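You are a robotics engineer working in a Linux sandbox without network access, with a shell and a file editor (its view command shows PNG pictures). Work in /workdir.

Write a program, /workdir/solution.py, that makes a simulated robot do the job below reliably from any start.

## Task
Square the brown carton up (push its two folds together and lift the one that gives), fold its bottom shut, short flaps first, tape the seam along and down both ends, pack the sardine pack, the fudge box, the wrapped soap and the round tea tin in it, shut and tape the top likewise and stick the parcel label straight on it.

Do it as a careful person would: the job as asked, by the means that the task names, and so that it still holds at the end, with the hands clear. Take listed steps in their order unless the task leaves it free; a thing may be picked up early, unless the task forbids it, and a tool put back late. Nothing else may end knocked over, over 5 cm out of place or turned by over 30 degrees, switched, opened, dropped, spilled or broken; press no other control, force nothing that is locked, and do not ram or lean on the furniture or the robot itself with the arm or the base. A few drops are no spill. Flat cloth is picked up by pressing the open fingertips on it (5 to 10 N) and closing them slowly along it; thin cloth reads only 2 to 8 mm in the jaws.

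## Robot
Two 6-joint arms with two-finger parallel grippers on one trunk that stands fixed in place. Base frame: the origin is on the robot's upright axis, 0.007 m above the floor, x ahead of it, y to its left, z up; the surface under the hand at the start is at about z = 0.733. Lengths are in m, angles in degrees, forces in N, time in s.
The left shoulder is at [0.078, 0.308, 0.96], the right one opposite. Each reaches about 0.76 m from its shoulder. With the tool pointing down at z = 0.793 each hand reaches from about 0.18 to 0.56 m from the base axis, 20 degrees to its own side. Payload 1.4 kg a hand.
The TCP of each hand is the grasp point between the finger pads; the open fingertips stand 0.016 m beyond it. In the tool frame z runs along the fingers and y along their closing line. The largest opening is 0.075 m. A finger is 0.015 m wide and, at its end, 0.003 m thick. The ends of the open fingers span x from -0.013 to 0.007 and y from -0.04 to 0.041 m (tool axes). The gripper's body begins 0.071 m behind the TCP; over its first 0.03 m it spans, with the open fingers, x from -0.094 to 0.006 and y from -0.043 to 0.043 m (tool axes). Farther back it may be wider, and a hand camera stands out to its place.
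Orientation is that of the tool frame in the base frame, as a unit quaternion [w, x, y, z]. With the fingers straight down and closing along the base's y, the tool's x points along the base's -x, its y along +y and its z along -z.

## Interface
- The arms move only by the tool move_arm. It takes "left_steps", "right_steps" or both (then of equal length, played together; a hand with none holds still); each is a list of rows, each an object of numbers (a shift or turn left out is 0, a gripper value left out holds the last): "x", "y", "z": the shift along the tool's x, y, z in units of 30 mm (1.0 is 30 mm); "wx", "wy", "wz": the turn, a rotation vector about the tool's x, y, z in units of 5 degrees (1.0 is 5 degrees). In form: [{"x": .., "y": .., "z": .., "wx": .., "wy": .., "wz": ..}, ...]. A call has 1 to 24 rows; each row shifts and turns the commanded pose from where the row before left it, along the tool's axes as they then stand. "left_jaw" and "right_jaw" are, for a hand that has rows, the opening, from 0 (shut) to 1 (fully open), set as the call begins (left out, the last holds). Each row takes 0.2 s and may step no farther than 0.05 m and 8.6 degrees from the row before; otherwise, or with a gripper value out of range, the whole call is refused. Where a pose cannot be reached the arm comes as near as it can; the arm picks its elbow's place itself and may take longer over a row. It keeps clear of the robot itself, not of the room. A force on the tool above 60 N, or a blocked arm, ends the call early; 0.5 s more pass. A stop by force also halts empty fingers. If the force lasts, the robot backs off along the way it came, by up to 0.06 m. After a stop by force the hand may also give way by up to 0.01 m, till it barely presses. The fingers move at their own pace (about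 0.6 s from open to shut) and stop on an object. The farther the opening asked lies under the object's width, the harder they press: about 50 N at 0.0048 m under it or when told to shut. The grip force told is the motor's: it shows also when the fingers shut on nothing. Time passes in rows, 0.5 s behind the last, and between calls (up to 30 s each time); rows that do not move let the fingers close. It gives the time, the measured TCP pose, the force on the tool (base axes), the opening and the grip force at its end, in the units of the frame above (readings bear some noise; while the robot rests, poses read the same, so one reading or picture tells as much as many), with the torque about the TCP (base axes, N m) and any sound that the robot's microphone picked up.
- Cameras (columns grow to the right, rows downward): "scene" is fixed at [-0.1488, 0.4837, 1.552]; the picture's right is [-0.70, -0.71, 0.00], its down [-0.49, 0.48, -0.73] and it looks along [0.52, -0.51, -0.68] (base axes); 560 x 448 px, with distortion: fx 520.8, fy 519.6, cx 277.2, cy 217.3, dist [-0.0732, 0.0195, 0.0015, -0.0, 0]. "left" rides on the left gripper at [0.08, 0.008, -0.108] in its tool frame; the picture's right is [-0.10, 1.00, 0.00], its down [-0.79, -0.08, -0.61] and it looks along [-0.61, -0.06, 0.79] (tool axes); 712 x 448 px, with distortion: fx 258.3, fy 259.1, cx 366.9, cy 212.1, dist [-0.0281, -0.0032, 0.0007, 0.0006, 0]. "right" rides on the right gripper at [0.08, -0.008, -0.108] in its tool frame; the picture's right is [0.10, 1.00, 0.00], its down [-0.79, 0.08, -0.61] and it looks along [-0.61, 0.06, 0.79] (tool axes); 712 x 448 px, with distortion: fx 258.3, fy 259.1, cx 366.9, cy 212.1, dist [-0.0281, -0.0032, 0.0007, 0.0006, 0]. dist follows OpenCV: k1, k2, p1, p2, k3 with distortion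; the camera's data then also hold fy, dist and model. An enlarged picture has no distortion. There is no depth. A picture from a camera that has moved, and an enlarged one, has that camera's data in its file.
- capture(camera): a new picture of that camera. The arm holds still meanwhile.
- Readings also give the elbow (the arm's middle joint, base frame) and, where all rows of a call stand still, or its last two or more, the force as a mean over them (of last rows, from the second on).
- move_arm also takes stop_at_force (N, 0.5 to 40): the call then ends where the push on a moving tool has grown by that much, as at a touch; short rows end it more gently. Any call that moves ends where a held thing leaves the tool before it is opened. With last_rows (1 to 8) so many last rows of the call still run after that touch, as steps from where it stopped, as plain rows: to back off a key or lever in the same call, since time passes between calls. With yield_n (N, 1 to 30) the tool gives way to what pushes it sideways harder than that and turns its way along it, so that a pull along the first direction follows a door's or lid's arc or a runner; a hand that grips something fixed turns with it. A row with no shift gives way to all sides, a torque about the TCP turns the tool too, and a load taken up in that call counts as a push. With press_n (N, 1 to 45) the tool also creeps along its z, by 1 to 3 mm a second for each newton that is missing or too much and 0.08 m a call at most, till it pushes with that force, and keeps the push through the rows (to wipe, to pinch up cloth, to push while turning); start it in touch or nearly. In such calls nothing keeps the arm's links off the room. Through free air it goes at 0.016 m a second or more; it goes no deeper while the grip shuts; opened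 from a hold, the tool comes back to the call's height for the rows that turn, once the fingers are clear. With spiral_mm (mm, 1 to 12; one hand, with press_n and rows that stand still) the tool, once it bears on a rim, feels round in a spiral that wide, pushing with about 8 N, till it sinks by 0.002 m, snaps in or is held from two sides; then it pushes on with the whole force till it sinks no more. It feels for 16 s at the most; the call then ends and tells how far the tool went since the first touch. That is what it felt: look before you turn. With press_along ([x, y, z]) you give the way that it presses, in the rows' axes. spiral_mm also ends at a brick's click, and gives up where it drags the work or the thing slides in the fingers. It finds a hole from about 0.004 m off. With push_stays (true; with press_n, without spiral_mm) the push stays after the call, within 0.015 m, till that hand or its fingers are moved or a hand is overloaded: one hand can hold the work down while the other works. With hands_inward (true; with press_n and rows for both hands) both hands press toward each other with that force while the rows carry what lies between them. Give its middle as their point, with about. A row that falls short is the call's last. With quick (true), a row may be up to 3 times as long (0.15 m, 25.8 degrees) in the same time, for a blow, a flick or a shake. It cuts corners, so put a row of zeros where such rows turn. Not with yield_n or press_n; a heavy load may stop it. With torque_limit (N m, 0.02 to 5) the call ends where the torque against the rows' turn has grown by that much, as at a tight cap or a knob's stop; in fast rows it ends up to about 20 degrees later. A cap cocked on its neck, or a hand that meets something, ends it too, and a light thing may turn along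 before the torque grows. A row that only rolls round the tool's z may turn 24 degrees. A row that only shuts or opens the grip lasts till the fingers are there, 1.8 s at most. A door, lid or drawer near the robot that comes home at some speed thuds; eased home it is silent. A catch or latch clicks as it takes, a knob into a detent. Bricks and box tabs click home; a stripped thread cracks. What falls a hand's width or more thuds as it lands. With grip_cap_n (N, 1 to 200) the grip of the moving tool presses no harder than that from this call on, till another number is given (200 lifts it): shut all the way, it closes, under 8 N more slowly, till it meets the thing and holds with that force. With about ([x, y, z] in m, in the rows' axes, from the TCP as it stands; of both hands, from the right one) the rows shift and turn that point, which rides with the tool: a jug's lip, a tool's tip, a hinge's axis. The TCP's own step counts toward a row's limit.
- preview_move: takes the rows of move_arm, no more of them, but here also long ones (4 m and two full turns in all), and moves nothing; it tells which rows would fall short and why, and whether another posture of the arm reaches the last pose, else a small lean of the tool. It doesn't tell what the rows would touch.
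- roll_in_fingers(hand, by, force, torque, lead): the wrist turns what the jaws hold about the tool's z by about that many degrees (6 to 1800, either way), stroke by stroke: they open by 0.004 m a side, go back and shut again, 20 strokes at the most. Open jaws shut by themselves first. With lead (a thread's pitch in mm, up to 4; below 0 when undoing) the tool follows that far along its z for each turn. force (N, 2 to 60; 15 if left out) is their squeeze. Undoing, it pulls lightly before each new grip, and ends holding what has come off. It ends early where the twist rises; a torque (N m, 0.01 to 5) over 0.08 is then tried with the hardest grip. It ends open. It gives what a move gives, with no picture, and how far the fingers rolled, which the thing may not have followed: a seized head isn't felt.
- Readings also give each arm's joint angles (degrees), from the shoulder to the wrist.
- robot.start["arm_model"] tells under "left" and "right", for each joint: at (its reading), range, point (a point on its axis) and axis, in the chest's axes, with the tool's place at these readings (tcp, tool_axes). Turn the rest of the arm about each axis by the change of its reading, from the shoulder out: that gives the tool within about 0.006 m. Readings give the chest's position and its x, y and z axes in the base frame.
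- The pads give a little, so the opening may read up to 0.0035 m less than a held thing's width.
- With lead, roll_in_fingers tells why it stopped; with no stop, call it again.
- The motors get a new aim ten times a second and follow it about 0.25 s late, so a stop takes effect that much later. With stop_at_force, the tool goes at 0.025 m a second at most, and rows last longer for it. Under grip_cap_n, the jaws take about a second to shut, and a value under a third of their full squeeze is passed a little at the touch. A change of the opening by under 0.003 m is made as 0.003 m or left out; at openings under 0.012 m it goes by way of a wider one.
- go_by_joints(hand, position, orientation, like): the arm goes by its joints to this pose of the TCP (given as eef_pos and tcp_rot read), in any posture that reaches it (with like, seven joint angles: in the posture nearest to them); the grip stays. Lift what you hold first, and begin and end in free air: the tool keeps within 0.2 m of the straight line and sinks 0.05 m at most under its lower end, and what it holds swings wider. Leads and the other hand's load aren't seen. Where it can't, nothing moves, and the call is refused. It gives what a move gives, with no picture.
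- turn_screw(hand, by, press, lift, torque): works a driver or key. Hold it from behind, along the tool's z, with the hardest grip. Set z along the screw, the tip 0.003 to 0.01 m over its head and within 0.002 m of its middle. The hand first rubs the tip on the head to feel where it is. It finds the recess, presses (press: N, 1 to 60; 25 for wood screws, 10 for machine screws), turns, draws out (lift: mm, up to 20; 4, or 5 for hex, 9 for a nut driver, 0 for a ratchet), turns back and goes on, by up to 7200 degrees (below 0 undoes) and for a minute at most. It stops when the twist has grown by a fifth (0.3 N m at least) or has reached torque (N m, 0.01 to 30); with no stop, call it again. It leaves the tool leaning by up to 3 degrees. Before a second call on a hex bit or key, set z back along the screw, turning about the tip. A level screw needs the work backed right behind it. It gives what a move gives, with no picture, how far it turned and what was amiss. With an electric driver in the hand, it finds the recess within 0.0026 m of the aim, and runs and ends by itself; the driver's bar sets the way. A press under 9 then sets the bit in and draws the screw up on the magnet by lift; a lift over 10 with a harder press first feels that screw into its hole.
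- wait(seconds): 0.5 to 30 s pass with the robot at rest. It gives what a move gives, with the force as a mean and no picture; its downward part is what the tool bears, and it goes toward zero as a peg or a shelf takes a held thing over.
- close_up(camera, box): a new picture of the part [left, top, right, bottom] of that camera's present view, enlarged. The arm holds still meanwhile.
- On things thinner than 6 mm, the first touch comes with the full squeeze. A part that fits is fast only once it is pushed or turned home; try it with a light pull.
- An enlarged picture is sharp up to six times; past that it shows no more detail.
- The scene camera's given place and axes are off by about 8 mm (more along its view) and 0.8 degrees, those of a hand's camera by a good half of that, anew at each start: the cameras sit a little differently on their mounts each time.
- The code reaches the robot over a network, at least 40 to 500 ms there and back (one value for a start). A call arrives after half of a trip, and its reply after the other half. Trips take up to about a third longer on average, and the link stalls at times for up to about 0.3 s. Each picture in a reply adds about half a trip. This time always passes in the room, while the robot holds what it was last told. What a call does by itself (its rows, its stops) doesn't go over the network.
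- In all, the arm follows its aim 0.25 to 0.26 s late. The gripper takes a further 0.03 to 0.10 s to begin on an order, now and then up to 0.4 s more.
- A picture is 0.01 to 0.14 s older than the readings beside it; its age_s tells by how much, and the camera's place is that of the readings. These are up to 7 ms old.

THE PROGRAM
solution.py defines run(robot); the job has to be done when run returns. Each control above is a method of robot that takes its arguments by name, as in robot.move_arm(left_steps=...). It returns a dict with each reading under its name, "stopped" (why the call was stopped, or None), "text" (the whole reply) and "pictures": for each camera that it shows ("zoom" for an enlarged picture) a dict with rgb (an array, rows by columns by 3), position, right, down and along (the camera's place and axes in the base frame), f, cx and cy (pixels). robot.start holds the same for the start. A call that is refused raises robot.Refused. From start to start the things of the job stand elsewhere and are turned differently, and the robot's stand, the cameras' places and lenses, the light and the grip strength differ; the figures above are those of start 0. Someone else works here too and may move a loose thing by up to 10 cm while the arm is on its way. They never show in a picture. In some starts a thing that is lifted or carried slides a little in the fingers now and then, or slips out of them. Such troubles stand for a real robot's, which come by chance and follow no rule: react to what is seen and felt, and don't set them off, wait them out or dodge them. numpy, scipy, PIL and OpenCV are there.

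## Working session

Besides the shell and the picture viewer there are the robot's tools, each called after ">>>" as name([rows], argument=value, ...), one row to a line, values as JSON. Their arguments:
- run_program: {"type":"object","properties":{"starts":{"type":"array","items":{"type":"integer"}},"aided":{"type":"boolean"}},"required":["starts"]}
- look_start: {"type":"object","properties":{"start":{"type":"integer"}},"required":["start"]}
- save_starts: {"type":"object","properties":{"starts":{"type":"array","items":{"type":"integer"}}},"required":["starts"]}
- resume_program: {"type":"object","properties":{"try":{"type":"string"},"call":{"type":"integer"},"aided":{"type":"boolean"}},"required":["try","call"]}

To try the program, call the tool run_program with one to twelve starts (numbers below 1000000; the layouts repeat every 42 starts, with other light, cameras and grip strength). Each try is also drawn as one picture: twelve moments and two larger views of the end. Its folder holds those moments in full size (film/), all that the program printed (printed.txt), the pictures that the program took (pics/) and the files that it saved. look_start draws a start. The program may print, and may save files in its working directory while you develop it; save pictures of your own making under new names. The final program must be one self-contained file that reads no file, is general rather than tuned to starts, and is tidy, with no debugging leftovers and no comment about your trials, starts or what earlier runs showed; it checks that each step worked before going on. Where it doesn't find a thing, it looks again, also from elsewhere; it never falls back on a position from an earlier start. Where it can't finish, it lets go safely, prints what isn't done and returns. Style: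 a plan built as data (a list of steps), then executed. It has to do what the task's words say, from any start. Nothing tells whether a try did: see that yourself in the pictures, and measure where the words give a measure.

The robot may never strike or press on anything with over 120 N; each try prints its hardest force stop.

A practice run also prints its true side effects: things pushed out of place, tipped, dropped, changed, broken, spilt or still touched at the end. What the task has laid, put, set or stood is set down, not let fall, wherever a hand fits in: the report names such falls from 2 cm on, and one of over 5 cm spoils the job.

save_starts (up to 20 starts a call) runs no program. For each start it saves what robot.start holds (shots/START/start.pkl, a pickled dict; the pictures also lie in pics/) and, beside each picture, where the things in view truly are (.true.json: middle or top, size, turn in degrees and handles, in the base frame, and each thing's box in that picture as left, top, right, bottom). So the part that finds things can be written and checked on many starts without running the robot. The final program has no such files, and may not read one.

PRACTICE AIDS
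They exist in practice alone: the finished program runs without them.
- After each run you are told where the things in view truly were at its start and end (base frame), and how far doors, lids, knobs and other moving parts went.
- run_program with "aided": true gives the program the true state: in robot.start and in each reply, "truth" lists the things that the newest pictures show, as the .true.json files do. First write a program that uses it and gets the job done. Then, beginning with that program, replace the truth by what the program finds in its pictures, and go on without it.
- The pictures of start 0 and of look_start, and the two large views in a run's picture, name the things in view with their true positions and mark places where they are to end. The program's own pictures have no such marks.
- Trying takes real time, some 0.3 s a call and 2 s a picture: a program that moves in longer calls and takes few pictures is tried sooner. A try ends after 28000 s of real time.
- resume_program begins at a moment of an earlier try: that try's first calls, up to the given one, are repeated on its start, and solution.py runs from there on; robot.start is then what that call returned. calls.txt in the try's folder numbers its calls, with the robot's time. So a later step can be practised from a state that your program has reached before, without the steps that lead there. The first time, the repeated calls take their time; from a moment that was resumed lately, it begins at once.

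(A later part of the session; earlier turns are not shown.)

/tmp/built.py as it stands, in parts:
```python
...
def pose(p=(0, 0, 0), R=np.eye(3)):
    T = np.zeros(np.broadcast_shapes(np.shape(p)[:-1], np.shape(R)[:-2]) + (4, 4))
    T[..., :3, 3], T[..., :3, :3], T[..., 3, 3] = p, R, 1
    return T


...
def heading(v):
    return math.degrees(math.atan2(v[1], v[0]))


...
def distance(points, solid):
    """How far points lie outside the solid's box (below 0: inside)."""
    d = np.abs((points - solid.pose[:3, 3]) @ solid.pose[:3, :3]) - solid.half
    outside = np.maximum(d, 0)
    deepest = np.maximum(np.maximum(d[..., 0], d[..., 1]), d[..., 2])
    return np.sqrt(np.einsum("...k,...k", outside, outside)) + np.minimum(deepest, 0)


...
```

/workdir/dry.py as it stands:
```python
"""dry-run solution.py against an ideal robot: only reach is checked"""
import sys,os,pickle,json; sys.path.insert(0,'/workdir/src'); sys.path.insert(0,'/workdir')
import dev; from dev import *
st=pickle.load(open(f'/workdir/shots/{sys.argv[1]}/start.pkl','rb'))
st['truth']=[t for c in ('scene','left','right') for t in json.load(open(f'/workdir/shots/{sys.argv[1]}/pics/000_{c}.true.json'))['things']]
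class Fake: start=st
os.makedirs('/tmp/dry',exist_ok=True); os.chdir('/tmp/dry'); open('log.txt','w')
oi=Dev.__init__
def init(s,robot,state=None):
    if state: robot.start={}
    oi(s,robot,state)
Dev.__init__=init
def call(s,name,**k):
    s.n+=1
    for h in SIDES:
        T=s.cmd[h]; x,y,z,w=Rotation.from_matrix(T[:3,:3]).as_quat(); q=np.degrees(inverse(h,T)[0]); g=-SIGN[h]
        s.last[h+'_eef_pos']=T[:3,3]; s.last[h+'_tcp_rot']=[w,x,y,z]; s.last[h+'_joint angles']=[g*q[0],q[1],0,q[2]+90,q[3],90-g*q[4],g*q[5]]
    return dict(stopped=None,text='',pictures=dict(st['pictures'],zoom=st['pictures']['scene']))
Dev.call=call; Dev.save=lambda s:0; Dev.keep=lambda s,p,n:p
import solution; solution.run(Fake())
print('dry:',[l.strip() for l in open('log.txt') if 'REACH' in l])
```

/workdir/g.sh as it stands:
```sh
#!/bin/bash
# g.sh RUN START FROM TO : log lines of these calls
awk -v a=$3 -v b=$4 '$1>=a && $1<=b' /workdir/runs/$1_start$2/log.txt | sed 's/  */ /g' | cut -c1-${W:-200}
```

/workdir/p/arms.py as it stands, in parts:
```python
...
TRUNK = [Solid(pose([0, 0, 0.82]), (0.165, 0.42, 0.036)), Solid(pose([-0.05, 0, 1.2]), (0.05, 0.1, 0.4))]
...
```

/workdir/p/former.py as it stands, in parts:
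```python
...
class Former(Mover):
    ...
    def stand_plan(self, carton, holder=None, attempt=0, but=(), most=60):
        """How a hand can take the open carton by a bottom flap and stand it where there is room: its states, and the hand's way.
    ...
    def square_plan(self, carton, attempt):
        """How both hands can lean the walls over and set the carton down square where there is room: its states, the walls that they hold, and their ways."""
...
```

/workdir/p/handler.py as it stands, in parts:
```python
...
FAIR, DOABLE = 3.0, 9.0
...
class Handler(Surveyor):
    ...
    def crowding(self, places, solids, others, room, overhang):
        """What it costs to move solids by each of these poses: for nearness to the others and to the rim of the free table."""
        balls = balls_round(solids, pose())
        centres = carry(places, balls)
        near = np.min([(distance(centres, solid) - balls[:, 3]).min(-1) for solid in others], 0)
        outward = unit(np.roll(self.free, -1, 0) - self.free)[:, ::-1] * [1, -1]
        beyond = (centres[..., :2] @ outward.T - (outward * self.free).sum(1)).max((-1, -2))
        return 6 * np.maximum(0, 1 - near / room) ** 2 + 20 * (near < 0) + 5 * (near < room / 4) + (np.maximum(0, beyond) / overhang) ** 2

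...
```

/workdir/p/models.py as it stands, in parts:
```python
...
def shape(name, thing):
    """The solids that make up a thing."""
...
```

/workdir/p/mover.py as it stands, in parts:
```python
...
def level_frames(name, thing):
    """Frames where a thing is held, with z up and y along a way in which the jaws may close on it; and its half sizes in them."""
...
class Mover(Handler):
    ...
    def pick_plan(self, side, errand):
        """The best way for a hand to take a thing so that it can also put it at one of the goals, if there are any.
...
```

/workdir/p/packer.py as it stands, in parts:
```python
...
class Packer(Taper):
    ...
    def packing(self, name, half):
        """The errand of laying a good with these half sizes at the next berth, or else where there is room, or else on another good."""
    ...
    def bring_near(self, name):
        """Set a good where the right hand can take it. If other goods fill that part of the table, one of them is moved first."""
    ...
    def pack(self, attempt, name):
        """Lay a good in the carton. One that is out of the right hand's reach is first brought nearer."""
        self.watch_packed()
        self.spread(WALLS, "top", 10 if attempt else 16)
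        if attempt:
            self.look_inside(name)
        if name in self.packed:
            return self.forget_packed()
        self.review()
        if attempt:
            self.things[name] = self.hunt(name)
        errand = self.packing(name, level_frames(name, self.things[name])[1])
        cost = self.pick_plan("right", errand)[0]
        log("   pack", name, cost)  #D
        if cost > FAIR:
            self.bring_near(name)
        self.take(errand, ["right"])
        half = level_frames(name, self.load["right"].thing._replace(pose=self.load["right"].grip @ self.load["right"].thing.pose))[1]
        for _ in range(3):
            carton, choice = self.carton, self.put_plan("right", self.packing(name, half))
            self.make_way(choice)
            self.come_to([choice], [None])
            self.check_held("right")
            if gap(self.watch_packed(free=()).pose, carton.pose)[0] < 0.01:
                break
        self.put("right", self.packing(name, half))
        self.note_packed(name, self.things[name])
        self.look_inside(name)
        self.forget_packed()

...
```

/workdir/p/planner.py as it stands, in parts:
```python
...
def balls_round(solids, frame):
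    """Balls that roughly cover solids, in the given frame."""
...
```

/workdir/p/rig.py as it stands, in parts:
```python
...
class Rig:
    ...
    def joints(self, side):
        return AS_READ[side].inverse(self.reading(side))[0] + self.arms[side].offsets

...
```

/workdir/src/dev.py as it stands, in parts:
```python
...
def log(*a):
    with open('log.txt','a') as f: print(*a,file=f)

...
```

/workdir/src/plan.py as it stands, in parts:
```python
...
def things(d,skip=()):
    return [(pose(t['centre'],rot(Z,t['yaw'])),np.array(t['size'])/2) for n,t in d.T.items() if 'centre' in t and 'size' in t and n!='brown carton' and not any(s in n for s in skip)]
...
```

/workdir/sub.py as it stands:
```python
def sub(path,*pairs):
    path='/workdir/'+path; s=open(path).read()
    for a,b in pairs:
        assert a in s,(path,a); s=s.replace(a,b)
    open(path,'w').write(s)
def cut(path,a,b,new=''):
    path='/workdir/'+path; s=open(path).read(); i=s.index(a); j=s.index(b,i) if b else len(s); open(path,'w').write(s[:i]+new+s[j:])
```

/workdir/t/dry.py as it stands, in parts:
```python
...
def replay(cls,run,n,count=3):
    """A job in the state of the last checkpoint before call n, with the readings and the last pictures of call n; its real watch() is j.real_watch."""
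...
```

```bash
cd /workdir; W=190 ./g.sh 131 150 257 500 | head -90; sed -n 300,440p p/former.py
```

```text
257 clear fold 9.14 2.71
257 pick tape gun ((r 0))
261 seen tape gun 0.56/0.56 106 [178 -809 29] -14 ERR [-2 -4 1] -0.7 []
265 gripped tape gun 22 22 59.8
266 lifted 22 60.1
269 held tape gun 0.743 40 [-1 0 0] [0 -2 -0] (ERR [0 -3 3] roller [-0 -4 7])
269 put tape gun ((r 0)) [-36 -753 765]
273 down 16 [-0 0 -1] [-0 -0 -1]
274 down 0 [-1 2 -3] [-0 -0 -4]
279 seen tape gun 0.59/0.59 94 [142 -829 34] -13 ERR [0 -3 7] -0.3 []
281 STEP 2 clear_fold | sim 553 wall 841 cpu 228
284 opening spot [0.35 -0.48 68] True
287 seen carton 0.82/0.82 471 [348 -415 91] yaw 66 roll 90 pitch 0 c 1 top [0 0 7 0] bot [-1 -0 5 -2] ERR [-3 0 4] -0.1 [-1 0 0 7 0 -1 -0 5 -2]
287 opening cost 5.44
287 nudge [0.391] 1.16 right 0.415 [356 -416] 73.2
293 table felt (([4 2 3] [0 -1 -1]))
295 push 3 [-0 -3 -2] [0 -1 0]
296 push 3 [-2 3 -1] [-1 -0 1]
297 push 4 [-1 4 -2] [-0 -0 1]
298 push 4 [-1 1 -2] [-0 -0 1]
300 push 1 [-1 -2 1] [-1 -0 1]
301 push 2 [-1 3 -0] [-0 -0 0]
307 seen carton 0.82/0.82 468 [354 -416 90] yaw 74 roll 90 pitch 0 c 1 top [0 -0 7 0] bot [-1 -0 4 -2] ERR [-3 1 3] -0.1 [-1 0 -0 7 0 -1 -1 4 -2]
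307 opening cost 3.59
307 nudge [0.242] 1.97 right 1.19 [355 -418] 67.8
307 STEP 3 lay_handy | sim 629 wall 1014 cpu 310
313 seen carton 0.82/0.82 467 [354 -416 90] yaw 74 roll 90 pitch 0 c 1 top [0 -0 7 0] bot [-1 -0 4 -1] ERR [-3 1 3] -0.1 [-1 -0 -0 7 0 -1 -1 4 -1]
313 folds ((l 1.5) (right 3.86 margin 11 lack [0.7 0.7 0.7 0.2 0 0 0 0 0 0 0.4] q [-82 63 -23 55 39 67]))
320 seen carton 0.77/0.77 181 [353 -418 91] yaw 74 roll 90 pitch 0 c 2 top [0 -1 6 -0] bot [-1 1 7 -2] ERR [-3 -2 4] -0.2 [-0 0 -1 6 -0 -1 1 7 -2]
322 table felt (([2 -4 1] [1 -2 -5]) ([2 -3 2] [0 -1 -3]))
332 strain left:(109 18) right:(84 20) 4
332 (2 14 410 (([112 21 8] [-2 -17 -4]) ([-296 5 4] [2 13 0]))) TRUE [345 -418 87] yaw 77 roll 90 pitch 0 c 2 top [0 0 -0 0] bot [0 0 -0 0]
333 strain left:(146 24) right:(103 25) 3
333 (3 20 409 (([110 21 10] [-3 -21 -3]) ([-292 8 28] [4 19 -2]))) TRUE [343 -417 87] yaw 76 roll 90 pitch 0 c 10 top [0 0 -0 0] bot [0 0 -0 0]
334 strain left:(106 17) right:(92 22) 3
334 (4 18 402 (([112 20 8] [-3 -19 -4]) ([-282 9 63] [4 16 -5]))) TRUE [343 -417 87] yaw 76 roll 90 pitch 0 c 22 top [0 0 -0 0] bot [0 0 -0 0]
335 (5 13.5 391 (([115 20 6] [-1 -13 -4]) ([-264 10 98] [3 11 -6]))) TRUE [343 -417 87] yaw 76 roll 90 pitch 0 c 36 top [0 0 -0 0] bot [0 0 -0 0]
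336 (6 8.64 362 (([117 19 5] [-0 -8 -4]) ([-223 7 139] [1 6 -6]))) TRUE [345 -418 87] yaw 77 roll 90 pitch 0 c 57 top [0 0 -0 0] bot [0 0 -0 0]
337 (7 5 334 (([118 19 5] [1 -5 -5]) ([-183 5 159] [1 3 -5]))) TRUE [346 -419 88] yaw 78 roll 90 pitch 0 c 72 top [0 0 -0 0] bot [0 0 -0 0]
338 (8 1.97 286 (([118 18 5] [1 -3 -3]) ([-140 5 141] [1 1 -3]))) TRUE [349 -420 88] yaw 79 roll 90 pitch 0 c 88 top [0 0 -0 0] bot [0 0 -0 0]
339 (9 1.5 260 (([118 18 5] [1 -3 -3]) ([-113 5 138] [1 1 -1]))) TRUE [350 -420 88] yaw 79 roll 90 pitch 1 c 100 top [0 0 -0 0] bot [0 0 -0 0]
349 seen carton 0.79/0.79 342 [344 -419 90] yaw 77 roll 90 pitch 0 c 42 top [0 1 6 0] bot [-0 -1 2 -0] ERR [-3 -1 3] -0.2 [0 0 1 6 0 -0 -1 2 -0]
349 astride ((l 0.9) (r 1.3))
355 seen carton 0.80/0.80 196 [344 -419 90] yaw 77 roll 90 pitch 0 c 42 top [-0 -0 5 0] bot [0 -0 1 0] ERR [-3 -1 2] -0.4 [-0 -0 -0 5 0 0 -1 1 0]
357 table felt (([2 -4 1] [1 -2 -5]))
363 (75 (([-4 -4 0] [-0 -2 -2]) ([1 1 4] [-0 0 -0]))) TRUE [351 -414 88] yaw 78 roll 90 pitch 0 c 75 top [0 0 -0 0] bot [0 0 -0 0]
365 (90 (([-4 -4 0] [-0 -2 -2]) ([3 4 3] [0 1 -1]))) TRUE [351 -414 88] yaw 78 roll 90 pitch 0 c 87 top [0 0 -0 0] bot [0 0 -0 0]
367 (103 (([-4 -4 0] [-0 -2 -2]) ([3 3 1] [0 1 -1]))) TRUE [351 -415 88] yaw 78 roll 90 pitch 0 c 100 top [0 0 -0 0] bot [0 0 -0 0]
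370 (95 (([-4 -4 0] [-0 -2 -2]) ([4 1 4] [0 1 -2]))) TRUE [351 -415 87] yaw 78 roll 90 pitch 0 c 94 top [0 0 -0 0] bot [0 0 -0 0]
371 (held (([-4 -4 0] [-0 -2 -3]) ([3 -1 4] [-0 0 -4]))) TRUE [351 -415 87] yaw 78 roll 90 pitch 0 c 94 top [0 0 -0 0] bot [0 0 -0 0]
376 seen carton 0.81/0.81 314 [353 -394 89] yaw 77 roll 90 pitch 0 c 85 top [-3 -1 2 0] bot [-0 1 0 -1] ERR [-1 -1 2] -0.1 [-0 -4 -1 2 -1 -0 0 0 -1]
376 stand ((left 6.68 margin 15 lack [1.1 1 0.8 0.8 0.8 0.8 0.8 0] q [-85 52 20 -72 12 91])) [280 -237] 118
378 call move_arm None (left hand out of reach, approached as far as the arm can: row 8 (row 8: the arm would meet the other arm; short by 0.007 m and 4.0 degrees))
379 FAILED open_up a pose was out of reach (open_up:387 stand:371 pinch:321 come_to:184 go:183 play:165)
382 at failure TRUE [354 -392 87] yaw 77 roll 90 pitch 0 c 86 top [1 0 -0 1] bot [0 0 -0 0]
395 seen carton 0.75/0.75 429 [346 -377 89] yaw 71 roll 90 pitch 0 c 42 top [-0 -1 2 1] bot [-1 -1 1 -1] ERR [-1 2 2] -0.3 [-1 -1 -1 2 1 -1 -1 1 -1]
398 STEP 2 clear_fold | sim 785 wall 1183 cpu 320
401 opening spot [0.43 -0.24 80] False
401 STEP 3 lay_handy | sim 785 wall 1187 cpu 321
407 seen carton 0.75/0.75 425 [346 -377 88] yaw 71 roll 90 pitch 0 c 42 top [0 -1 1 2] bot [-1 -1 1 0] ERR [-1 2 1] -0.3 [-1 -1 -1 1 1 -1 -2 1 0]
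407 stand ((left 31.1 margin 9 lack [2.7 2.3 0.7 0.7 0.7 0.7 0.7 0] q [-87 60 -4 -44 5 67])) [325 -171] 118
408 FAILED open_up the left hand lacks reach or room (open_up:387 stand:376 pinch:321 come_to:182)
411 at failure TRUE [347 -379 87] yaw 72 roll 90 pitch 0 c 42 top [1 0 -0 1] bot [-0 0 -0 0]
424 seen carton 0.75/0.75 413 [345 -377 88] yaw 71 roll 90 pitch 0 c 42 top [0 -1 2 2] bot [-1 -2 2 -0] ERR [-1 2 1] -0.3 [-1 -1 -1 2 1 -1 -2 2 -0]
427 STEP 2 clear_fold | sim 815 wall 1221 cpu 331
430 opening spot [0.43 -0.24 80] False
430 STEP 3 lay_handy | sim 815 wall 1225 cpu 332
436 seen carton 0.74/0.74 414 [345 -376 87] yaw 71 roll 90 pitch 0 c 42 top [-0 -2 2 2] bot [-1 -2 2 1] ERR [-1 2 -0] -0.2 [-1 -1 -2 2 1 -1 -2 2 1]
436 astride ((l 1) (r 0.7))
443 seen carton 0.81/0.81 161 [342 -380 88] yaw 71 roll 90 pitch 0 c 43 top [1 -1 2 2] bot [-1 -1 1 1] ERR [-5 -1 0] -0.1 [1 -0 -1 2 1 -1 -1 1 1]
445 table felt (([1 -3 2] [0 -1 -4]))
451 (75 (([-1 0 -0] [-0 -1 -1]) ([0 12 2] [0 2 -1]))) TRUE [348 -376 90] yaw 71 roll 92 pitch 0 c 70 top [1 0 0 1] bot [-0 0 -0 0]
453 (90 (([-1 -0 -0] [-0 -0 -1]) ([-0 8 -1] [0 1 -1]))) TRUE [346 -377 90] yaw 71 roll 91 pitch 1 c 89 top [2 0 0 1] bot [-0 0 -0 0]
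455 (103 (([0 1 -0] [-0 0 -0]) ([2 4 1] [1 0 -1]))) TRUE [341 -380 88] yaw 69 roll 90 pitch 1 c 104 top [7 0 0 1] bot [-0 0 -0 0]
458 (95 (([0 0 -0] [-0 -0 -1]) ([2 2 2] [1 1 -3]))) TRUE [341 -382 87] yaw 69 roll 90 pitch 0 c 99 top [2 0 0 1] bot [-0 0 -0 0]
459 (held (([0 0 -0] [-0 -0 -2]) ([1 1 2] [0 -0 -3]))) TRUE [341 -382 87] yaw 69 roll 90 pitch 0 c 99 top [2 0 0 1] bot [-0 0 -0 0]
464 seen carton 0.75/0.75 282 [340 -382 88] yaw 69 roll 90 pitch 0 c 99 top [0 -2 0 2] bot [-2 0 0 -1] ERR [-2 -0 1] -0 [0 -2 -2 0 1 -2 -0 0 -1]
464 stand ((left 3.19 margin 17 lack [0.6 0.2 0.3 0.3 0.3 0.4 0.4 0] q [-77 40 28 -58 -15 70])) [260 -288] 148
470 seen carton 0.80/0.80 230 [338 -382 89] yaw 69 roll 90 pitch 0 c 98 top [0 -0 1 2] bot [-2 1 -2 -1] ERR [-3 0 1] -0.4 [-1 -2 -0 1 1 -2 1 -2 -1]
477 ([410 -341 139] 77.5 ((3 [17 5 -9]))) TRUE [382 -379 140] yaw 65 roll 115 pitch -1 c 87 top [5 0 0 1] bot [-0 1 -0 0]
479 ([376 -310 214] 71.7 ((3 [3 3 -3]))) TRUE [384 -309 205] yaw 91 roll 130 pitch -10 c 71 top [1 0 0 1] bot [-0 -3 -0 0]
481 ([320 -289 214] 65.8 ((3 [-0 1 1]))) TRUE [328 -288 200] yaw 121 roll 153 pitch -11 c 67 top [1 0 0 1] bot [-0 -5 -0 0]
483 ([260 -288 186] 60 ((3 [-13 -10 -19]))) TRUE [300 -275 177] yaw 150 roll 162 pitch -3 c 65 top [1 0 0 1] bot [-0 -14 -0 0]
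484 lag [-14 0 -60] [0 -3 -6]
484 FAILED open_up the left hand was held up (open_up:387 stand:377 take_through:335 move:182 play:169)
487 at failure TRUE [299 -287 167] yaw 151 roll 164 pitch -8 c 59 top [1 -9 1 1] bot [-0 -18 -0 0]
500 seen carton 0.21/0.21 245 [271 -209 90] yaw 73 roll 90 pitch 0 c 50 top [0 -2 0 2] bot [-0 -3 -3 -1] ERR [-3 51 -65] -31.1 [6 1 -0 -1 0 -0 4 -2 -3]
        at, turns = np.outer(off * (flaps[0].half[0] - (0.02 if slip_out else 0.035)), X) + (FLAP / 2 - 0.018) * Z, rot(Y, 180 + lean) @ rot(Z, flip)
        entry, held, out = pose(at, rot(X, skew) @ turns), pose(at, turns), pose(0.055 * Z - 0.015 * turns[:, :, 2])
        solids, rests = self.solids("carton"), [list(P.values()) for P in plates]
        stages = [Stage(flaps[0].pose @ out @ entry, PINCH, solids + rests[0] + flaps[:1]), Stage(flaps[0].pose @ entry, PINCH, solids, rests[0])]
        stages += [Stage(flap.pose @ held, CARD, solids, rest) for flap, rest in zip(flaps[1:], rests[1:])]
        leaving = (held @ pose(-0.075 * Z), LOOSE) if slip_out else (out @ held, PINCH)
        stages.append(Stage(flaps[-1].pose @ leaving[0], leaving[1], solids + rests[-1] + flaps[-1:] * slip_out))
        stages[:len(others)] = [stage._replace(other=q) for stage, q in zip(stages, others)]
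        lever = at[:, 0] - apply(inv(flaps[-1].pose), sheared(cartons[-1], 90).pose[:3, 3])[0]
        sunk = np.maximum(0, FLAP / 2 + 0.008 - carry(entry, HEEL[None])[:, 0, 2])
        return self.choose(side, stages, 0.5 * off ** 2 + (lean / 80) ** 2 + (skew / 30) ** 2 + alone * (lever / 0.07) ** 4 + (sunk / 0.009) ** 2)

    def work_spots(self, cartons, yaw=FOLDING, step=0.02, yaws=None, but=()):
        """Moves for the standing carton in these states, and what each costs for lack of room and of reach. The first leaves it in place."""
        B = sheared(cartons[0], 90).pose
        steps = np.r_[[[*(B[:2, 3] - WORK_SPOT), heading(B[:3, 0])]], grid(*[np.arange(-4, 5) * step] * 2, yaws or yaw + np.arange(-3, 4) * 200 * step)]
        places = pose(np.c_[WORK_SPOT + steps[:, :2], np.zeros(len(steps))], rot(Z, wrap(steps[:, 2] - steps[0, 2], 180))) @ pose(-B[:3, 3] * [1, 1, 0])
        unhandy = ((steps[:, :2] / 0.045) ** 2).sum(1) + np.minimum((wrap(steps[:, 2] - yaw, 180) / 6) ** 2, 4)
        return places, np.max([self.crowding(places, shape("carton", c), self.solids("carton", *but), 0.045, 0.03) for c in cartons], 0) + unhandy * min(1, 0.02 / step) ** 2

    def pinch(self, carton, choices):
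        self.come_to(choices, (PINCH, PINCH))
        self.check_still(carton)
        self.creep({c.side: c.poses[1] for c in choices}, 0.004, 2, 5)
        for c in choices:
            if not 0.0012 < self.grip(c.side, 0) < 0.0065:
                raise Failed("the jaws missed the flap")

    def take_through(self, cartons, choices, numbers):
        """Take the pinched carton through those of its states."""
        for n in numbers:
            self.things["carton"], landing = cartons[n], n == len(cartons) - 1
            for c in choices:
                middle = apply(inv(c.poses[n + 1]), sheared(cartons[n], 90).pose[:3, 3]) if len(choices) == 1 else TIP
                self.load[c.side] = Load(weight=0 if landing else CARTON_WEIGHT / len(choices), middle=middle)
            self.move({c.side: c.poses[n + 1] for c in choices}, 0.035 if landing else 0.1)
            self.shoot("scene")  #D
            peek("truth", (mm(cartons[n].pose[:3, 3] - self.table * Z), cartons[n].form[0], [(mm(self.opening(c.side)), mm(self.lag(c.side))) for c in choices]))  #D
            if min(self.opening(c.side) for c in choices) < 0.001:
                raise Failed("the flap slipped out of the jaws")

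    def let_go(self, choices):
        for c in choices:
            self.grip(c.side, PINCH)
        self.move({c.side: c.poses[-1] for c in choices})
        self.step_back(*[c.side for c in choices])

    def stand_plan(self, carton, holder=None, attempt=0, but=(), most=60):
        """How a hand can take the open carton by a bottom flap and stand it where there is room: its states, and the hand's way.

        If the right arm holds it at first, with the joints given, that falls to the left hand."""
        corner = angle(carton, "corner")
        first, slack = (tipped(carton), min(corner, SPRUNG)) if lying(carton) else (resting(carton, self.table + 0.03), corner)
        standing = resting(carton._replace(pose=ground(carton.pose, 0) @ turn(X, 180)), self.table)
        places, cost = self.work_spots([sheared(standing, slack, 1)], FOLDING, 0.04, range(58, 150, 15), but)
        sides, others = (SIDES, ()) if holder is None else (["left"], [holder] * 2)

        def plan(n):
            way = [resting(carton._replace(pose=P), self.table + 0.05) for P in blend(first.pose, places[n] @ standing.pose, np.array([0.3, 0.65, 1]))]
            way = [sheared(c, slack + share * (corner - slack), 1) for c, share in zip([first, *way], (0.45, 0.3, 0.15, 0))]
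            cartons = [carton, *way, resting(way[-1], self.table)]
            choice = cheapest(self.pinch_for(side, (wall, "bottom"), cartons, others, True) for side in sides for wall in LONG[:2 - lying(carton)])
            return choice.cost + sum(self.crowding(pose()[None], shape("carton", c), self.solids("carton", *but), 0.02, 1)[0] for c in way[1:3]), (cartons, choice)

        return cheapest_of(cost + np.random.default_rng(attempt).uniform(0, 0.7, len(cost)), plan, most)[1]

    def stand(self, carton, attempt, held=False):
        """Stand the carton on its top flaps where there is room. If it is held, the right hand lets go once the left one has it."""
        cartons, choice = self.stand_plan(carton, self.joints("right") if held else None, attempt)
        log("   stand", why(choice), mm(cartons[-1].pose[:2, 3]), heading(cartons[-1].pose[:3, 0]))  #D
        if held:
            self.pinch(carton, [choice])
            self.ease("right")
            self.move({"right": pose(0.04 * Z - 0.04 * carton.pose[:3, 0]) @ self.hand("right")}, jaws={"right": ASTRIDE + 0.012})
        self.make_way(choice, [solid for c in cartons for solid in shape("carton", c)])
        if not held:
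            self.pinch(carton, [choice])
        self.take_through(cartons, [choice], range(1, 6))
        self.let_go([choice])
        return self.watch(*[sheared(self.carton, angle(self.carton, "corner") + more, 1) for more in (0, -10, 25)])

    def open_up(self, attempt):
        """Open the flat carton, and stand it up."""
        if lying(self.watch()):
            if angle(self.carton, "corner") < 14:
                self.break_open(self.carton, attempt)
            held = abs(self.carton.pose[2, 0]) < 0.07 and attempt % 3 < 2 and self.raise_walls(self.carton)
            self.stand(self.carton, attempt, held)

    def shear_to(self, corner, carton, holds):
        """Work the hands, which hold walls of the carton in this state, till it shows that corner. Gives the corner that it shows."""
        aim, planned = angle(carton, "corner"), carton_plates(carton)
        for left in range(4)[::-1]:
            seen = angle(self.watch(carton, free=()), "corner")
            if abs(seen - corner) < 1 or not left:
                return seen
            aim += np.clip(corner - seen, -6, 6)
            wanted = carton_plates(sheared(carton, aim))
            self.move({side: wanted[wall].pose @ inv(planned[wall].pose) @ hand for side, wall, hand in holds}, GENTLY)

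    def square_plan(self, carton, attempt):
        """How both hands can lean the walls over and set the carton down square where there is room: its states, the walls that they hold, and their ways."""
        states = [sheared(carton, a) for a in (90, OVERBENT + 2, 92)]
        places, cost = self.work_spots(states[:2], SQUARING)

        def plan(n):
            cartons = [carton, carton] + [c._replace(pose=places[n] @ c.pose) for c in states + states[:1]]
            cartons[1:-1], found = [resting(c, self.table + 0.015) for c in cartons[1:-1]], []
            for first in LONG:
                left = self.pinch_for("left", (first, "bottom"), cartons)
                for second in sorted(set(WALLS) - {first}) if left.cost < DOABLE else ["left"]:
                    right = self.pinch_for("right", (second, "bottom"), cartons, self.arms["left"].inverse(left.poses)[0])
                    found.append((left.cost + right.cost + 1.5 * (second in SHORT), (cartons, (first, second), [left, right])))
            return cheapest(found)

        return cheapest_of(cost + np.random.default_rng(attempt).uniform(0, 0.5, len(cost)), plan, 4)[1]

    def square(self, attempt):
        """With a flap in each hand, lean the walls the other way till the creases yield, and set the carton down square."""
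        carton = self.watch()
        cost = self.work_spots([carton])[1]
        if abs(angle(carton, "corner") - 90) < 2 and cost[0] < cost.min() + 2:
            return
        cartons, walls, choices = self.square_plan(carton, attempt)
        if max(c.cost for c in choices) > 2 * FAIR:
            carton = self.stand(carton, attempt)
            cartons, walls, choices = self.square_plan(carton, attempt)
        log("   true", walls, why(*choices), mm(cartons[-1].pose[:2, 3]), heading(cartons[-1].pose[:3, 0]))  #D
        self.pinch(carton, choices)
        self.take_through(cartons, choices, (1, 2, 3))
        self.shear_to(OVERBENT, cartons[3], [(c.side, wall, c.poses[4]) for c, wall in zip(choices, walls)])
        self.wait(30)
        self.take_through(cartons, choices, (4, 5))
        self.shear_to(92, cartons[5], [(c.side, wall, c.poses[6]) for c, wall in zip(choices, walls)])
        self.let_go(choices)
        if abs(angle(self.watch(), "corner") - 90.5) > 3 + 0.7 * attempt:
            raise Failed("the carton did not stay square")
```

```bash
cd /workdir; ls -d runs/*_start{24,66,108,150} 2>/dev/null | tr '\n' ' '; for r in $(ls -d runs/1[12]?_start{24,66,108} 2>/dev/null); do echo "== $r"; grep "STEP" $r/log.txt | tail -1 | cut -c1-100; grep FAILED $r/log.txt | cut -c1-130 | head -8; done; cd t; OPENBLAS_NUM_THREADS=1 python3 mosaic.py 131 150 57
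```

```text
runs/108_start24 runs/109_start24 runs/127_start24 runs/128_start66 runs/129_start108 runs/131_start150 == runs/127_start24
903 STEP 3 lay_handy | sim 1695 wall 2337 cpu 747
187 FAILED lay_handy a pose was out of reach (lay_handy:186 feel_table:105 creep:187 move:182 play:165)
326 FAILED open_up the left hand was held up (open_up:376 break_open:245 push_folds:207 move:182 play:169)
433 FAILED open_up the right hand was held up (open_up:376 break_open:245 push_folds:207 move:182 play:169)
597 FAILED open_up the left hand was held up (open_up:376 break_open:245 push_folds:207 move:182 play:169)
684 FAILED open_up a pose was out of reach (open_up:376 break_open:245 push_folds:207 move:182 play:165)
825 FAILED open_up the right hand was held up (open_up:376 break_open:245 push_folds:207 move:182 play:169)
929 FAILED open_up the left hand was held up (open_up:376 break_open:245 push_folds:207 move:182 play:169)
== runs/128_start66
548 STEP 3 lay_handy | sim 843 wall 1376 cpu 254
292 FAILED open_up a pose was out of reach (open_up:380 stand:364 pinch:314 come_to:184 go:177 play:165)
349 FAILED open_up a pose was out of reach (open_up:380 stand:364 pinch:314 come_to:184 go:177 play:165)
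422 FAILED open_up the left hand was held up (open_up:380 stand:370 take_through:328 move:182 play:169)
470 FAILED open_up the carton is not as it should be (open_up:376 watch:148)
517 FAILED open_up the carton is not as it should be (open_up:376 watch:148)
564 FAILED open_up the carton is not as it should be (open_up:376 watch:148)
== runs/129_start108
1230 STEP 10 set_for_taping | sim 2236 wall 3689 cpu 478
280 FAILED open_up the right hand lacks reach or room (open_up:379 break_open:236 come_to:182)
312 FAILED clear_fold stopped in row 3 (right hand): the held thing left the tool; the commanded pose is now the measured one (cle
409 FAILED open_up a pose was out of reach (open_up:381 stand:365 pinch:315 come_to:184 go:183 play:165)
803 FAILED tape stopped in row 7 (right hand): the held thing left the tool; the commanded pose is now the measured one (tape:118 
987 FAILED tape the tape gun's roller left its way (tape:143 lay_tape:101 roll:94)
1064 FAILED tape stopped in row 7 (right hand): the held thing left the tool; the commanded pose is now the measured one (tape:118
1164 FAILED tape the left hand lacks reach or room (tape:138 come_to:182)
1272 FAILED tape the long flaps did not go down (tape:128)
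```

View /workdir/v/a.png

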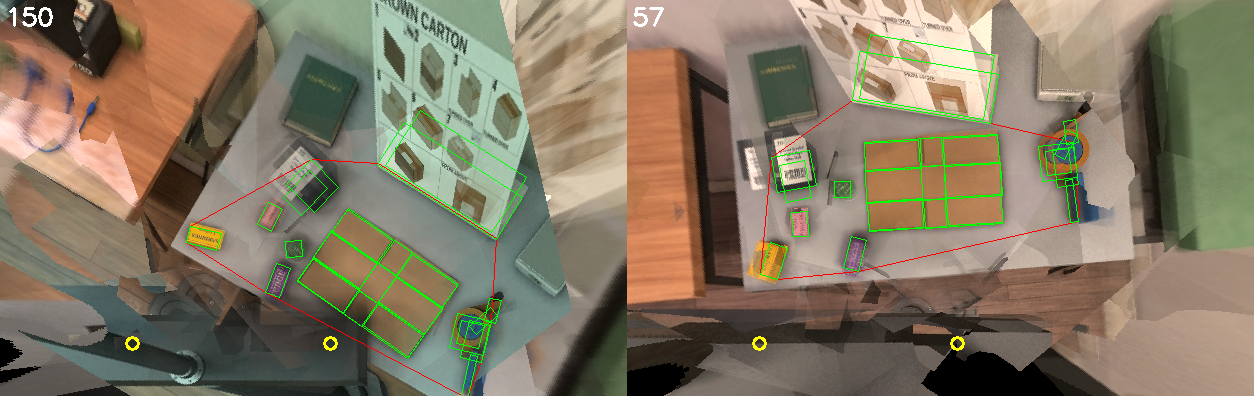

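```bash
cd /workdir; W=170 ./g.sh 129 108 420 1000 | grep -v "roll \|  down\|^[0-9]* down\|seen tape\|lifted\|gripped\|held tape\|TRUE" | head -70; cat p/turner.py
```

```text
428 STEP 2 clear_fold | sim 928 wall 1791 cpu 311
431 opening spot [0.43 -0.24 80] False
431 pick wrapped soap ((l 0.5))
435 seen wrapped soap 0.86/0.86 56 [449 -73 15] 135 ERR [-3 5 5] -0.2 [-0.04]
444 held wrapped soap 0.725 37 [-4 -0 0] [-0 -1 0] (ERR [-0 2 4])
444 put wrapped soap ((l 0.3)) [400 -25 752]
454 seen wrapped soap 0.85/0.85 80 [403 -27 11] 135 ERR [1 3 1] -0.5 [-0.04]
456 STEP 3 lay_handy | sim 975 wall 1847 cpu 314
462 astride ((left 3.81 margin 32 lack [0.3 0.4 0.4 0.5 0] q [-54 60 -11 -11 2 -77]) (r 0.4))
471 table felt (([2 -3 2] [1 -1 -4]))
489 stand ((l 2.1)) [269 -281] 133
516 STEP 4 open_up | sim 1066 wall 2016 cpu 325
522 true (back front) ((left 2.83 margin 20 lack [0 0.4 0.4 0.6 0.7 0.6 0.6 0] q [-66 41 -30 10 18 -7]) (r 0.9)) [330 -260] 116
570 STEP 5 square | sim 1181 wall 2251 cpu 345
576 crease ((right 5.02 margin 19 lack [0 0 0 0.2 1.1 0 0] q [35 -18 15 64 -4 7]))
596 crease ((right 4.39 margin 8 lack [0 0 0 0.5 0.9 0.2 0] q [-17 5 -9 80 15 -45]))
615 STEP 6 crease_short | sim 1264 wall 2375 cpu 359
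621 shift 4.63 0 4.63
621 STEP 7 set_handy | sim 1264 wall 2391 cpu 362
627 short ((l 0.5) (r 1.3))
637 push 1 3.5 (([-2 2 4] [1 -1 -1]) ([4 -4 4] [-2 1 1]))
638 push 2 2.33 (([-0 -2 -0] [1 -2 -2]) ([0 1 -2] [-1 1 -1]))
640 push 3 2.59 (([1 -3 -4] [1 -2 -4]) ([-0 1 -2] [-0 1 -2]))
641 push 4 3.3 (([1 -1 -3] [1 -1 -4]) ([-0 2 -4] [0 1 -4]))
643 push 5 4.04 (([1 -2 4] [-0 0 -3]) ([0 2 -2] [0 0 -4]))
644 push 6 3.85 (([-2 -2 3] [-1 1 -3]) ([-0 3 -2] [1 -0 -3]))
646 push 7 3.64 (([2 -1 4] [-1 2 -3]) ([-1 3 -2] [1 -1 -3]))
647 push 8 3.23 (([1 -3 2] [-1 1 -2]) ([-3 1 -3] [1 -2 -2]))
655 STEP 8 fold_short | sim 1325 wall 2456 cpu 371
661 long (front bottom) ((l 1.9) (right 5.49 margin 5 lack [0 1 0 1] q [-8 12 7 83 45 59]))
694 push 1 6.5 (([-0 -1 4] [-1 -3 -2]))
695 push 2 5.74 (([0 -1 2] [-1 -3 -3]))
700 long (back bottom) ((left 6.79 margin 32 lack [0 0 0 0 1 1.2] q [-55 14 9 -2 -4 -0]))
728 push 1 6.5 (([-6 -0 -4] [-2 -0 -8]))
730 push 2 7.46 (([-11 -3 -11] [-5 -1 -12]))
732 push 2 9.68 (([-10 -4 -11] [-7 -2 -14]))
734 push 2 11.8 (([-10 -3 -10] [-6 -2 -17]))
736 push 2 13.8 (([-9 -3 -9] [-6 -2 -18]))
738 push 2 14 (([-9 -3 -9] [-6 -2 -19]))
752 route left harm 0.45 worst 0.247 ends [1.04 0.925 1.06 0.413 0.538 0.3 0.3 0.3 0.3 0.3 0.3 0.3 0.388 0.3 0.3 0.3 0.396 0.3 0.3 0.3 0.3 0.3 0.3 0.3 0.3 0.3 0.3 0.3 0.3
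757 STEP 9 fold_long | sim 1512 wall 2722 cpu 400
763 shift 11.8 25.8 11.8 ((l 0) (r 0.5)) [362 -253] 120 0
790 STEP 10 set_for_taping | sim 1565 wall 2794 cpu 409
793 pick tape gun ((r 1.2))
803 call move_arm stopped in row 7 (right hand): the held thing left the tool; the commanded pose is now the measured one ()
803 FAILED tape stopped in row 7 (right hand): the held thing left the tool; the commanded pose is now the measured one (tape:118 take_gun:136 take:127 move:182 play:159)
827 shift 36.2 0 36.2 ((l 0) (r 0.4)) [360 -250] 120 0
853 STEP 10 set_for_taping | sim 1695 wall 2933 cpu 428
856 pick tape gun ((r 1.7))
862 pick tape gun ((r 0.1))
877 tape ((r 0) (l 0.8) (left 4.93 margin 4 lack [0 0 0.5 0.3 0.3 0 0.2 0.2 0 0 0] q [-42 55 -53 71 -44 -114]))
888 tape ((r 0) (l 0.7) (left 4.16 margin 2 lack [0 0 0.5 0.3 0.3 0 0.3 0.3 0 0 0] q [-43 58 -61 77 -41 -114]))
897 strain left:(145 26) 8
908 rips 2 of 3
915 again 4
925 rips 2 of 0
934 rips 5 of 6
953 again 11
958 second ((left 5.54 margin 6 lack [0 0 0.7 0.4 0.4 0 0 0 0 0 0] q [-42 54 -52 75 -46 -108]))
963 strain left:(152 27) 5
976 rips 5 of 5
987 FAILED tape the tape gun's roller left its way (tape:143 lay_tape:101 roll:94)
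from closer import *

# ---------------------------------------------------------------- moving the carton between both hands

CLAMP = 11

# Held at this point of its short walls, the carton swings open end up and hangs aslant. It needs this height to swing.
PIVOT, SWING = np.array([0, 0.022, 0.039]), 0.172


class Turner(Closer):
    """Moves the carton, once its folded flaps have stiffened it, clamped between the shut fingertips."""

    def clamp_for(self, cartons, pivot):
        """The best way for both hands to press on the short walls, at this point of them, while the carton goes through these states."""
        solids, choices, others = self.solids("carton"), [], ()
        for side in SIDES:
            normals = [SIGN[side] * seam_frame(carton)[:3, 0] for carton in cartons]
            facing = normals[0] @ ANY_TURN
            stages = []
            for carton, normal in zip(cartons, normals):
                turns = rot(Z, heading(normal) - heading(normals[0])) @ ANY_TURN
                poses = tip_at(apply(carton.pose, pivot) + (LENGTH + CARD) / 2 * normal, turns) @ pose(np.tanh(8 * facing) * [0.008, 0.003, 0])
                stages.append(Stage(poses, 0, solids, shape("carton", carton)))
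            before, after = (Stage(pose(0.045 * normals[n]) @ stages[n].poses, 0, solids + stages[n].touched) for n in (0, -1))
            stages = [before, *stages, after]
            stages[:len(others)] = [stage._replace(other=q) for stage, q in zip(stages, others)]
            choices.append(self.choose(side, stages, 3 * (facing[:, 2] + 0.75) ** 2 + 4 * np.maximum(0, np.abs(facing[:, 0]) - 0.6)))
            others = self.arms[side].inverse(choices[-1].poses)[0]
        return choices

    def slide(self, goals):
        """Slide the clamped carton over the table. The hands stay as far apart as they are, and push onward against its friction."""
        ends = {side: apply(goal, TIP) for side, goal in goals.items()}
        span, wanted = self.point("left") - self.point("right"), ends["left"] - ends["right"]
        inward = (np.linalg.norm(span) * unit(wanted) - wanted) / 2
        push = {side: np.tanh((ends[side] + SIGN[side] * inward - self.point(side)) / 0.01) - SIGN[side] * (CLAMP + 2) * unit(span) for side in SIDES}
        self.creep({side: pose(SIGN[side] * inward) @ goal for side, goal in goals.items()}, 0.005, 3, 6, speed=0.05, rest=3, push=push)

    def clamp_through(self, cartons, choices):
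        """Clamp the carton, take it through its states, and let it go."""
        self.come_to(choices)
        self.check_still(cartons[0], 0.008)
        self.creep({c.side: blend(c.poses[0], c.poses[1], np.array([0.75])) for c in choices}, 0.003, 2, 4, speed=0.06)
        self.move({c.side: c.poses[1] for c in choices}, GENTLY)
        for n, carton in enumerate(cartons):
            along, goals = seam_frame(carton)[:3, 0], {c.side: c.poses[n + 1] for c in choices}
            if n and self.packed:
                self.slide(goals)
            else:
                self.load = {side: Load(weight=(0 < n < len(cartons) - 1) * CARTON_WEIGHT / 2) for side in SIDES}
                self.creep(goals, 0.006, 1 + (n > 0), 4, speed=0.05, rest=3, push={side: -SIGN[side] * CLAMP * along for side in SIDES})
            self.things["carton"] = carton
            self.shoot("scene")  #D
            peek("truth", (mm(carton.pose[:3, 3] - self.table * Z), [(mm(self.lag(s)), self.effort(s).round()) for s in SIDES]))  #D
            if np.linalg.norm(self.point("left") - self.point("right")) < LENGTH - 0.025:
                raise Failed("the carton slipped from between the hands")
        self.ease(*SIDES)
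        self.move({c.side: c.poses[-1] for c in choices}, 0.06)
        self.step_back()

    def shift(self, carton, places, costs, further_cost=lambda there: 0):
        """Move the carton by the best of these poses, the first of which leaves it in place. Packed, it is slid; else it is lifted."""
        def plan(n):
            if n == 0:
                return further_cost(carton), ([], [])
            goal = places[n] @ carton.pose
            way = blend(carton.pose, goal, np.array([0.5])) if self.packed else pose(0.012 * Z) @ blend(carton.pose, goal, np.array([0, 1]))
            cartons = [carton._replace(pose=P) for P in (carton.pose, *way, goal)]
            further = further_cost(cartons[-1])
            if further > staying:
                return np.inf, None
            choices = self.clamp_for(cartons, -0.005 * Z if self.packed else np.sign(goal[2, 2]) * 0.012 * Z)
            return max(FAIR, *(c.cost for c in choices)) - FAIR + further, (cartons, choices)

        staying = further_cost(carton) + max(0, costs[0])
        cartons, choices = cheapest_of(costs, plan)[1] or ([], [])
        log("   shift", costs[0], further_cost(carton), costs.min(), *((why(*choices), mm(cartons[-1].pose[:2, 3]), heading(cartons[-1].pose[:3, 0]), further_cost(cartons[-1])) if cartons else ()))  #D
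        if cartons:
            self.clamp_through(cartons, choices)
            far, turned = gap(self.watch().pose, cartons[-1].pose)
            if far > 0.02 or turned > 4.5 or further_cost(self.carton) > further_cost(cartons[-1]) + 1.5:
                raise Failed("the carton is not where it was put")

    def set_handy(self, attempt, slack=0.6, yaw=FOLDING, **options):
        """Move the carton to where the hands can best work on it, with its length at this heading, unless that gains no more than the slack."""
        carton = self.watch()
        places, cost = self.work_spots([carton], yaw, 0.0125)
        cost[0] -= slack + attempt ** 2
        self.shift(carton, places, cost, **options)

    def set_for_folding(self, attempt, end):
        """Set the carton so that the right hand fits in between its long flaps. The empty one is limp, and moved only at need."""
        def cost(carton):
            return max(0, *(self.bridge(carton, (wall, end), [None]).cost - 5.5 for wall in LONG)) * (flap_angles(carton, LONG, end).max() < 20)

        self.set_handy(attempt, 0.6 if self.packed else 2.5, further_cost=cost)

    def turn_over(self, attempt):
        """Lift the carton by its open end, so that it swings round, and set it down on its taped bottom."""
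        carton = self.watch()
        if carton.pose[2, 2] > 0.9:
            return
        upright = resting(carton._replace(pose=ground(carton.pose, 0)), self.table)
        places, cost = self.work_spots([upright])

        def plan(n):
            goal, way = places[n // 2] @ upright.pose, (1, -1)[n % 2]
            pivot, edge = PIVOT * [1, way, 1], np.array([0, -way * (WIDTH + CARD) / 2, -(HEIGHT + CARD) / 2])
            landing = goal @ pose(edge, rot(X, way * np.array([38, 26, 13, 0]))) @ pose(-edge)
            swings = pose([*apply(carton.pose, pivot)[:2], self.table + SWING], upright.pose[:3, :3] @ rot(X, way * np.array([32, -10, 80, 120]))) @ pose(-pivot)
            cartons = [carton._replace(pose=P) for P in (carton.pose, swings[0], pose(0.02 * Z) @ landing[0], *landing)]
            choices = self.clamp_for(cartons, pivot)
            room = self.crowding(np.r_[swings, landing], shape("carton", carton._replace(pose=pose())), self.solids("carton"), 0.025, 1).max()
            return room + sum(c.cost for c in choices), (cartons, choices)

        cost, (cartons, choices) = cheapest_of(np.repeat(cost, 2) + np.random.default_rng(attempt).uniform(0, 0.3, 2 * len(cost)), plan, 10)
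        log("   turn", cost, why(*choices), mm(cartons[-1].pose[:2, 3]), heading(cartons[-1].pose[:3, 0]))  #D
        self.clamp_through(cartons, choices)
        if self.find_carton().pose[2, 2] < 0.9:
            raise Failed("the carton did not land on its bottom")
```

```bash
cd /workdir; cat > e1.py <<'E'
from sub import *
sub('p/handler.py',('for solid in others], 0)\n        outward','for solid in others + TRUNK[:1]], 0)\n        outward'),
 ('for nearness to the others and to the rim of the free table.','for nearness to the others, to the trunk and to the rim of the free table.'))
sub('p/packer.py',('''        errand = self.packing(name, level_frames(name, self.things[name])[1])
        cost = self.pick_plan("right", errand)[0]
        log("   pack", name, cost)  #D
        if cost > FAIR:
            self.bring_near(name)
''','''        for most in (FAIR, FAIR + 1, np.inf):
            errand = self.packing(name, level_frames(name, self.things[name])[1])
            cost = self.pick_plan("right", errand)[0]
            log("   pack", name, cost)  #D
            if cost <= most:
                break
            self.bring_near(name)
'''))
E
PYTHONPATH=. python3 e1.py; grep -n "crowding(" p/*.py | cut -c1-170; cd t; cat > y1.py <<'E'
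from dry import *
from job import *
import time
for n in (376,464):
    j=replay(Job,'131_start150/'[:-1],n); j.things['carton']=j.true; t=time.time()
    for att in (0,1):
        cartons,ch=j.stand_plan(j.carton,j.joints('right'),att); print(n,why(ch),mm(cartons[-1].pose[:2,3]),heading(cartons[-1].pose[:3,0]),round(time.time()-t))
        c=cartons[-1]; B=balls_round(shape('carton',c),pose())
        print('  near',{k:mm(min((distance(B[:,:3],s)-B[:,3]).min() for s in (shape(k,j.things[k]) if k!='trunk' else TRUNK))) for k in [*j.things,'trunk'] if k!='carton'})
    cs,w,chs=j.square_plan(c,0); print(why(*chs),mm(cs[-1].pose[:2,3]),heading(cs[-1].pose[:3,0]))
E
OPENBLAS_NUM_THREADS=1 python3 y1.py 2>&1 | tail -20 | cut -c1-260
```

```text
p/former.py:126:        cramped = self.crowding(places, [Solid(pose(0.01 * Z), SLAB)], self.solids("carton", *GOODS), 0.008, 0.06) + overhung(places)
p/former.py:145:            return (((np.c_[P[:, :2, 3], yaw] - spot) / OPENING_SLACK) ** 2).sum(1) + self.crowding(P, hands, fixed, 0.03, 9) / 5 + overhung(P)
p/former.py:148:            return self.crowding(P, [Solid(pose(0.01 * Z), SLAB)], self.solids("carton"), 0.015, 0.06)
p/former.py:318:        return places, np.max([self.crowding(places, shape("carton", c), self.solids("carton", *but), 0.045, 0.03) for c in cartons], 0) + unhandy * min(1
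p/former.py:362:            return choice.cost + sum(self.crowding(pose()[None], shape("carton", c), self.solids("carton", *but), 0.02, 1)[0] for c in way[1:3]), (cartons
p/gunner.py:54:        return places @ gun.pose @ GUN_HOLD, self.crowding(places, shape("tape gun", gun), self.solids("tape gun"), 0.03, 0.03)
p/gunner.py:68:            costs += 0.2 * self.crowding(poses @ inv(gun.pose), shape("tape gun", gun), others, 0.03, 0.06)
p/gunner.py:122:                costs += np.linalg.norm(steps / [0.15, 0.15, 90], axis=1) + self.crowding(
p/handler.py:169:    def crowding(self, places, solids, others, room, overhang):
p/mover.py:84:        choice = cheapest_of(self.crowding(pose(0.05 * ways), solids, self.solids(name), 0.055, 0.03), plan, 8)[1]
p/mover.py:160:        cost = self.crowding(spots, [Solid(pose(), half)], self.solids(name, but) + list(keep_off), 0.055, 0.002) + 2 * np.hypot(x - thing.pose[0, 3], y - 
p/turner.py:114:            room = self.crowding(np.r_[swings, landing], shape("carton", carton._replace(pose=pose())), self.solids("carton"), 0.025, 1).max()
376 [('left', np.float64(6.13), 'margin', 14, 'lack', array([1.1, 1. , 0.9, 0.8, 0.8, 0.8, 0.8, 0. ]), 'q', array([-85.,  52.,  20., -72.,  12.,  90.]))] [ 320. -197.] 117.99999999993594 2
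  near {'leaflet': np.float64(162.0), 'feeder': np.float64(25.0), 'sardine pack': np.float64(164.0), 'fudge box': np.float64(102.0), 'wrapped soap': np.float64(76.0), 'tea tin': np.float64(150.0), 'tape gun': np.float64(405.0), 'trunk': np.float64(18.0)}
376 [('left', np.float64(6.13), 'margin', 14, 'lack', array([1.1, 1. , 0.9, 0.8, 0.8, 0.8, 0.8, 0. ]), 'q', array([-85.,  52.,  20., -72.,  12.,  90.]))] [ 332. -156.] 102.99999999995424 4
  near {'leaflet': np.float64(192.0), 'feeder': np.float64(30.0), 'sardine pack': np.float64(123.0), 'fudge box': np.float64(41.0), 'wrapped soap': np.float64(40.0), 'tea tin': np.float64(110.0), 'tape gun': np.float64(437.0), 'trunk': np.float64(49.0)}
[('l', np.float64(0.8)), ('r', np.float64(0.7))] [ 330. -240.] 111.99999999999052
464 [('left', np.float64(3.19), 'margin', 17, 'lack', array([0.6, 0. , 0.3, 0.2, 0.2, 0.2, 0.2, 0. ]), 'q', array([-79.,  35.,  33., -56.,  -4.,  70.]))] [ 303. -158.] 87.99999999996908 2
  near {'leaflet': np.float64(245.0), 'feeder': np.float64(75.0), 'sardine pack': np.float64(121.0), 'fudge box': np.float64(31.0), 'wrapped soap': np.float64(64.0), 'tea tin': np.float64(131.0), 'tape gun': np.float64(411.0), 'trunk': np.float64(39.0)}
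464 [('left', np.float64(3.19), 'margin', 17, 'lack', array([0.6, 0. , 0.3, 0.2, 0.2, 0.2, 0.2, 0. ]), 'q', array([-79.,  35.,  33., -56.,  -4.,  70.]))] [ 303. -158.] 87.99999999996908 4
  near {'leaflet': np.float64(245.0), 'feeder': np.float64(75.0), 'sardine pack': np.float64(121.0), 'fudge box': np.float64(31.0), 'wrapped soap': np.float64(64.0), 'tea tin': np.float64(131.0), 'tape gun': np.float64(411.0), 'trunk': np.float64(39.0)}
[('l', np.float64(1.0)), ('r', np.float64(0.7))] [ 330. -240.] 111.99999999997286
```

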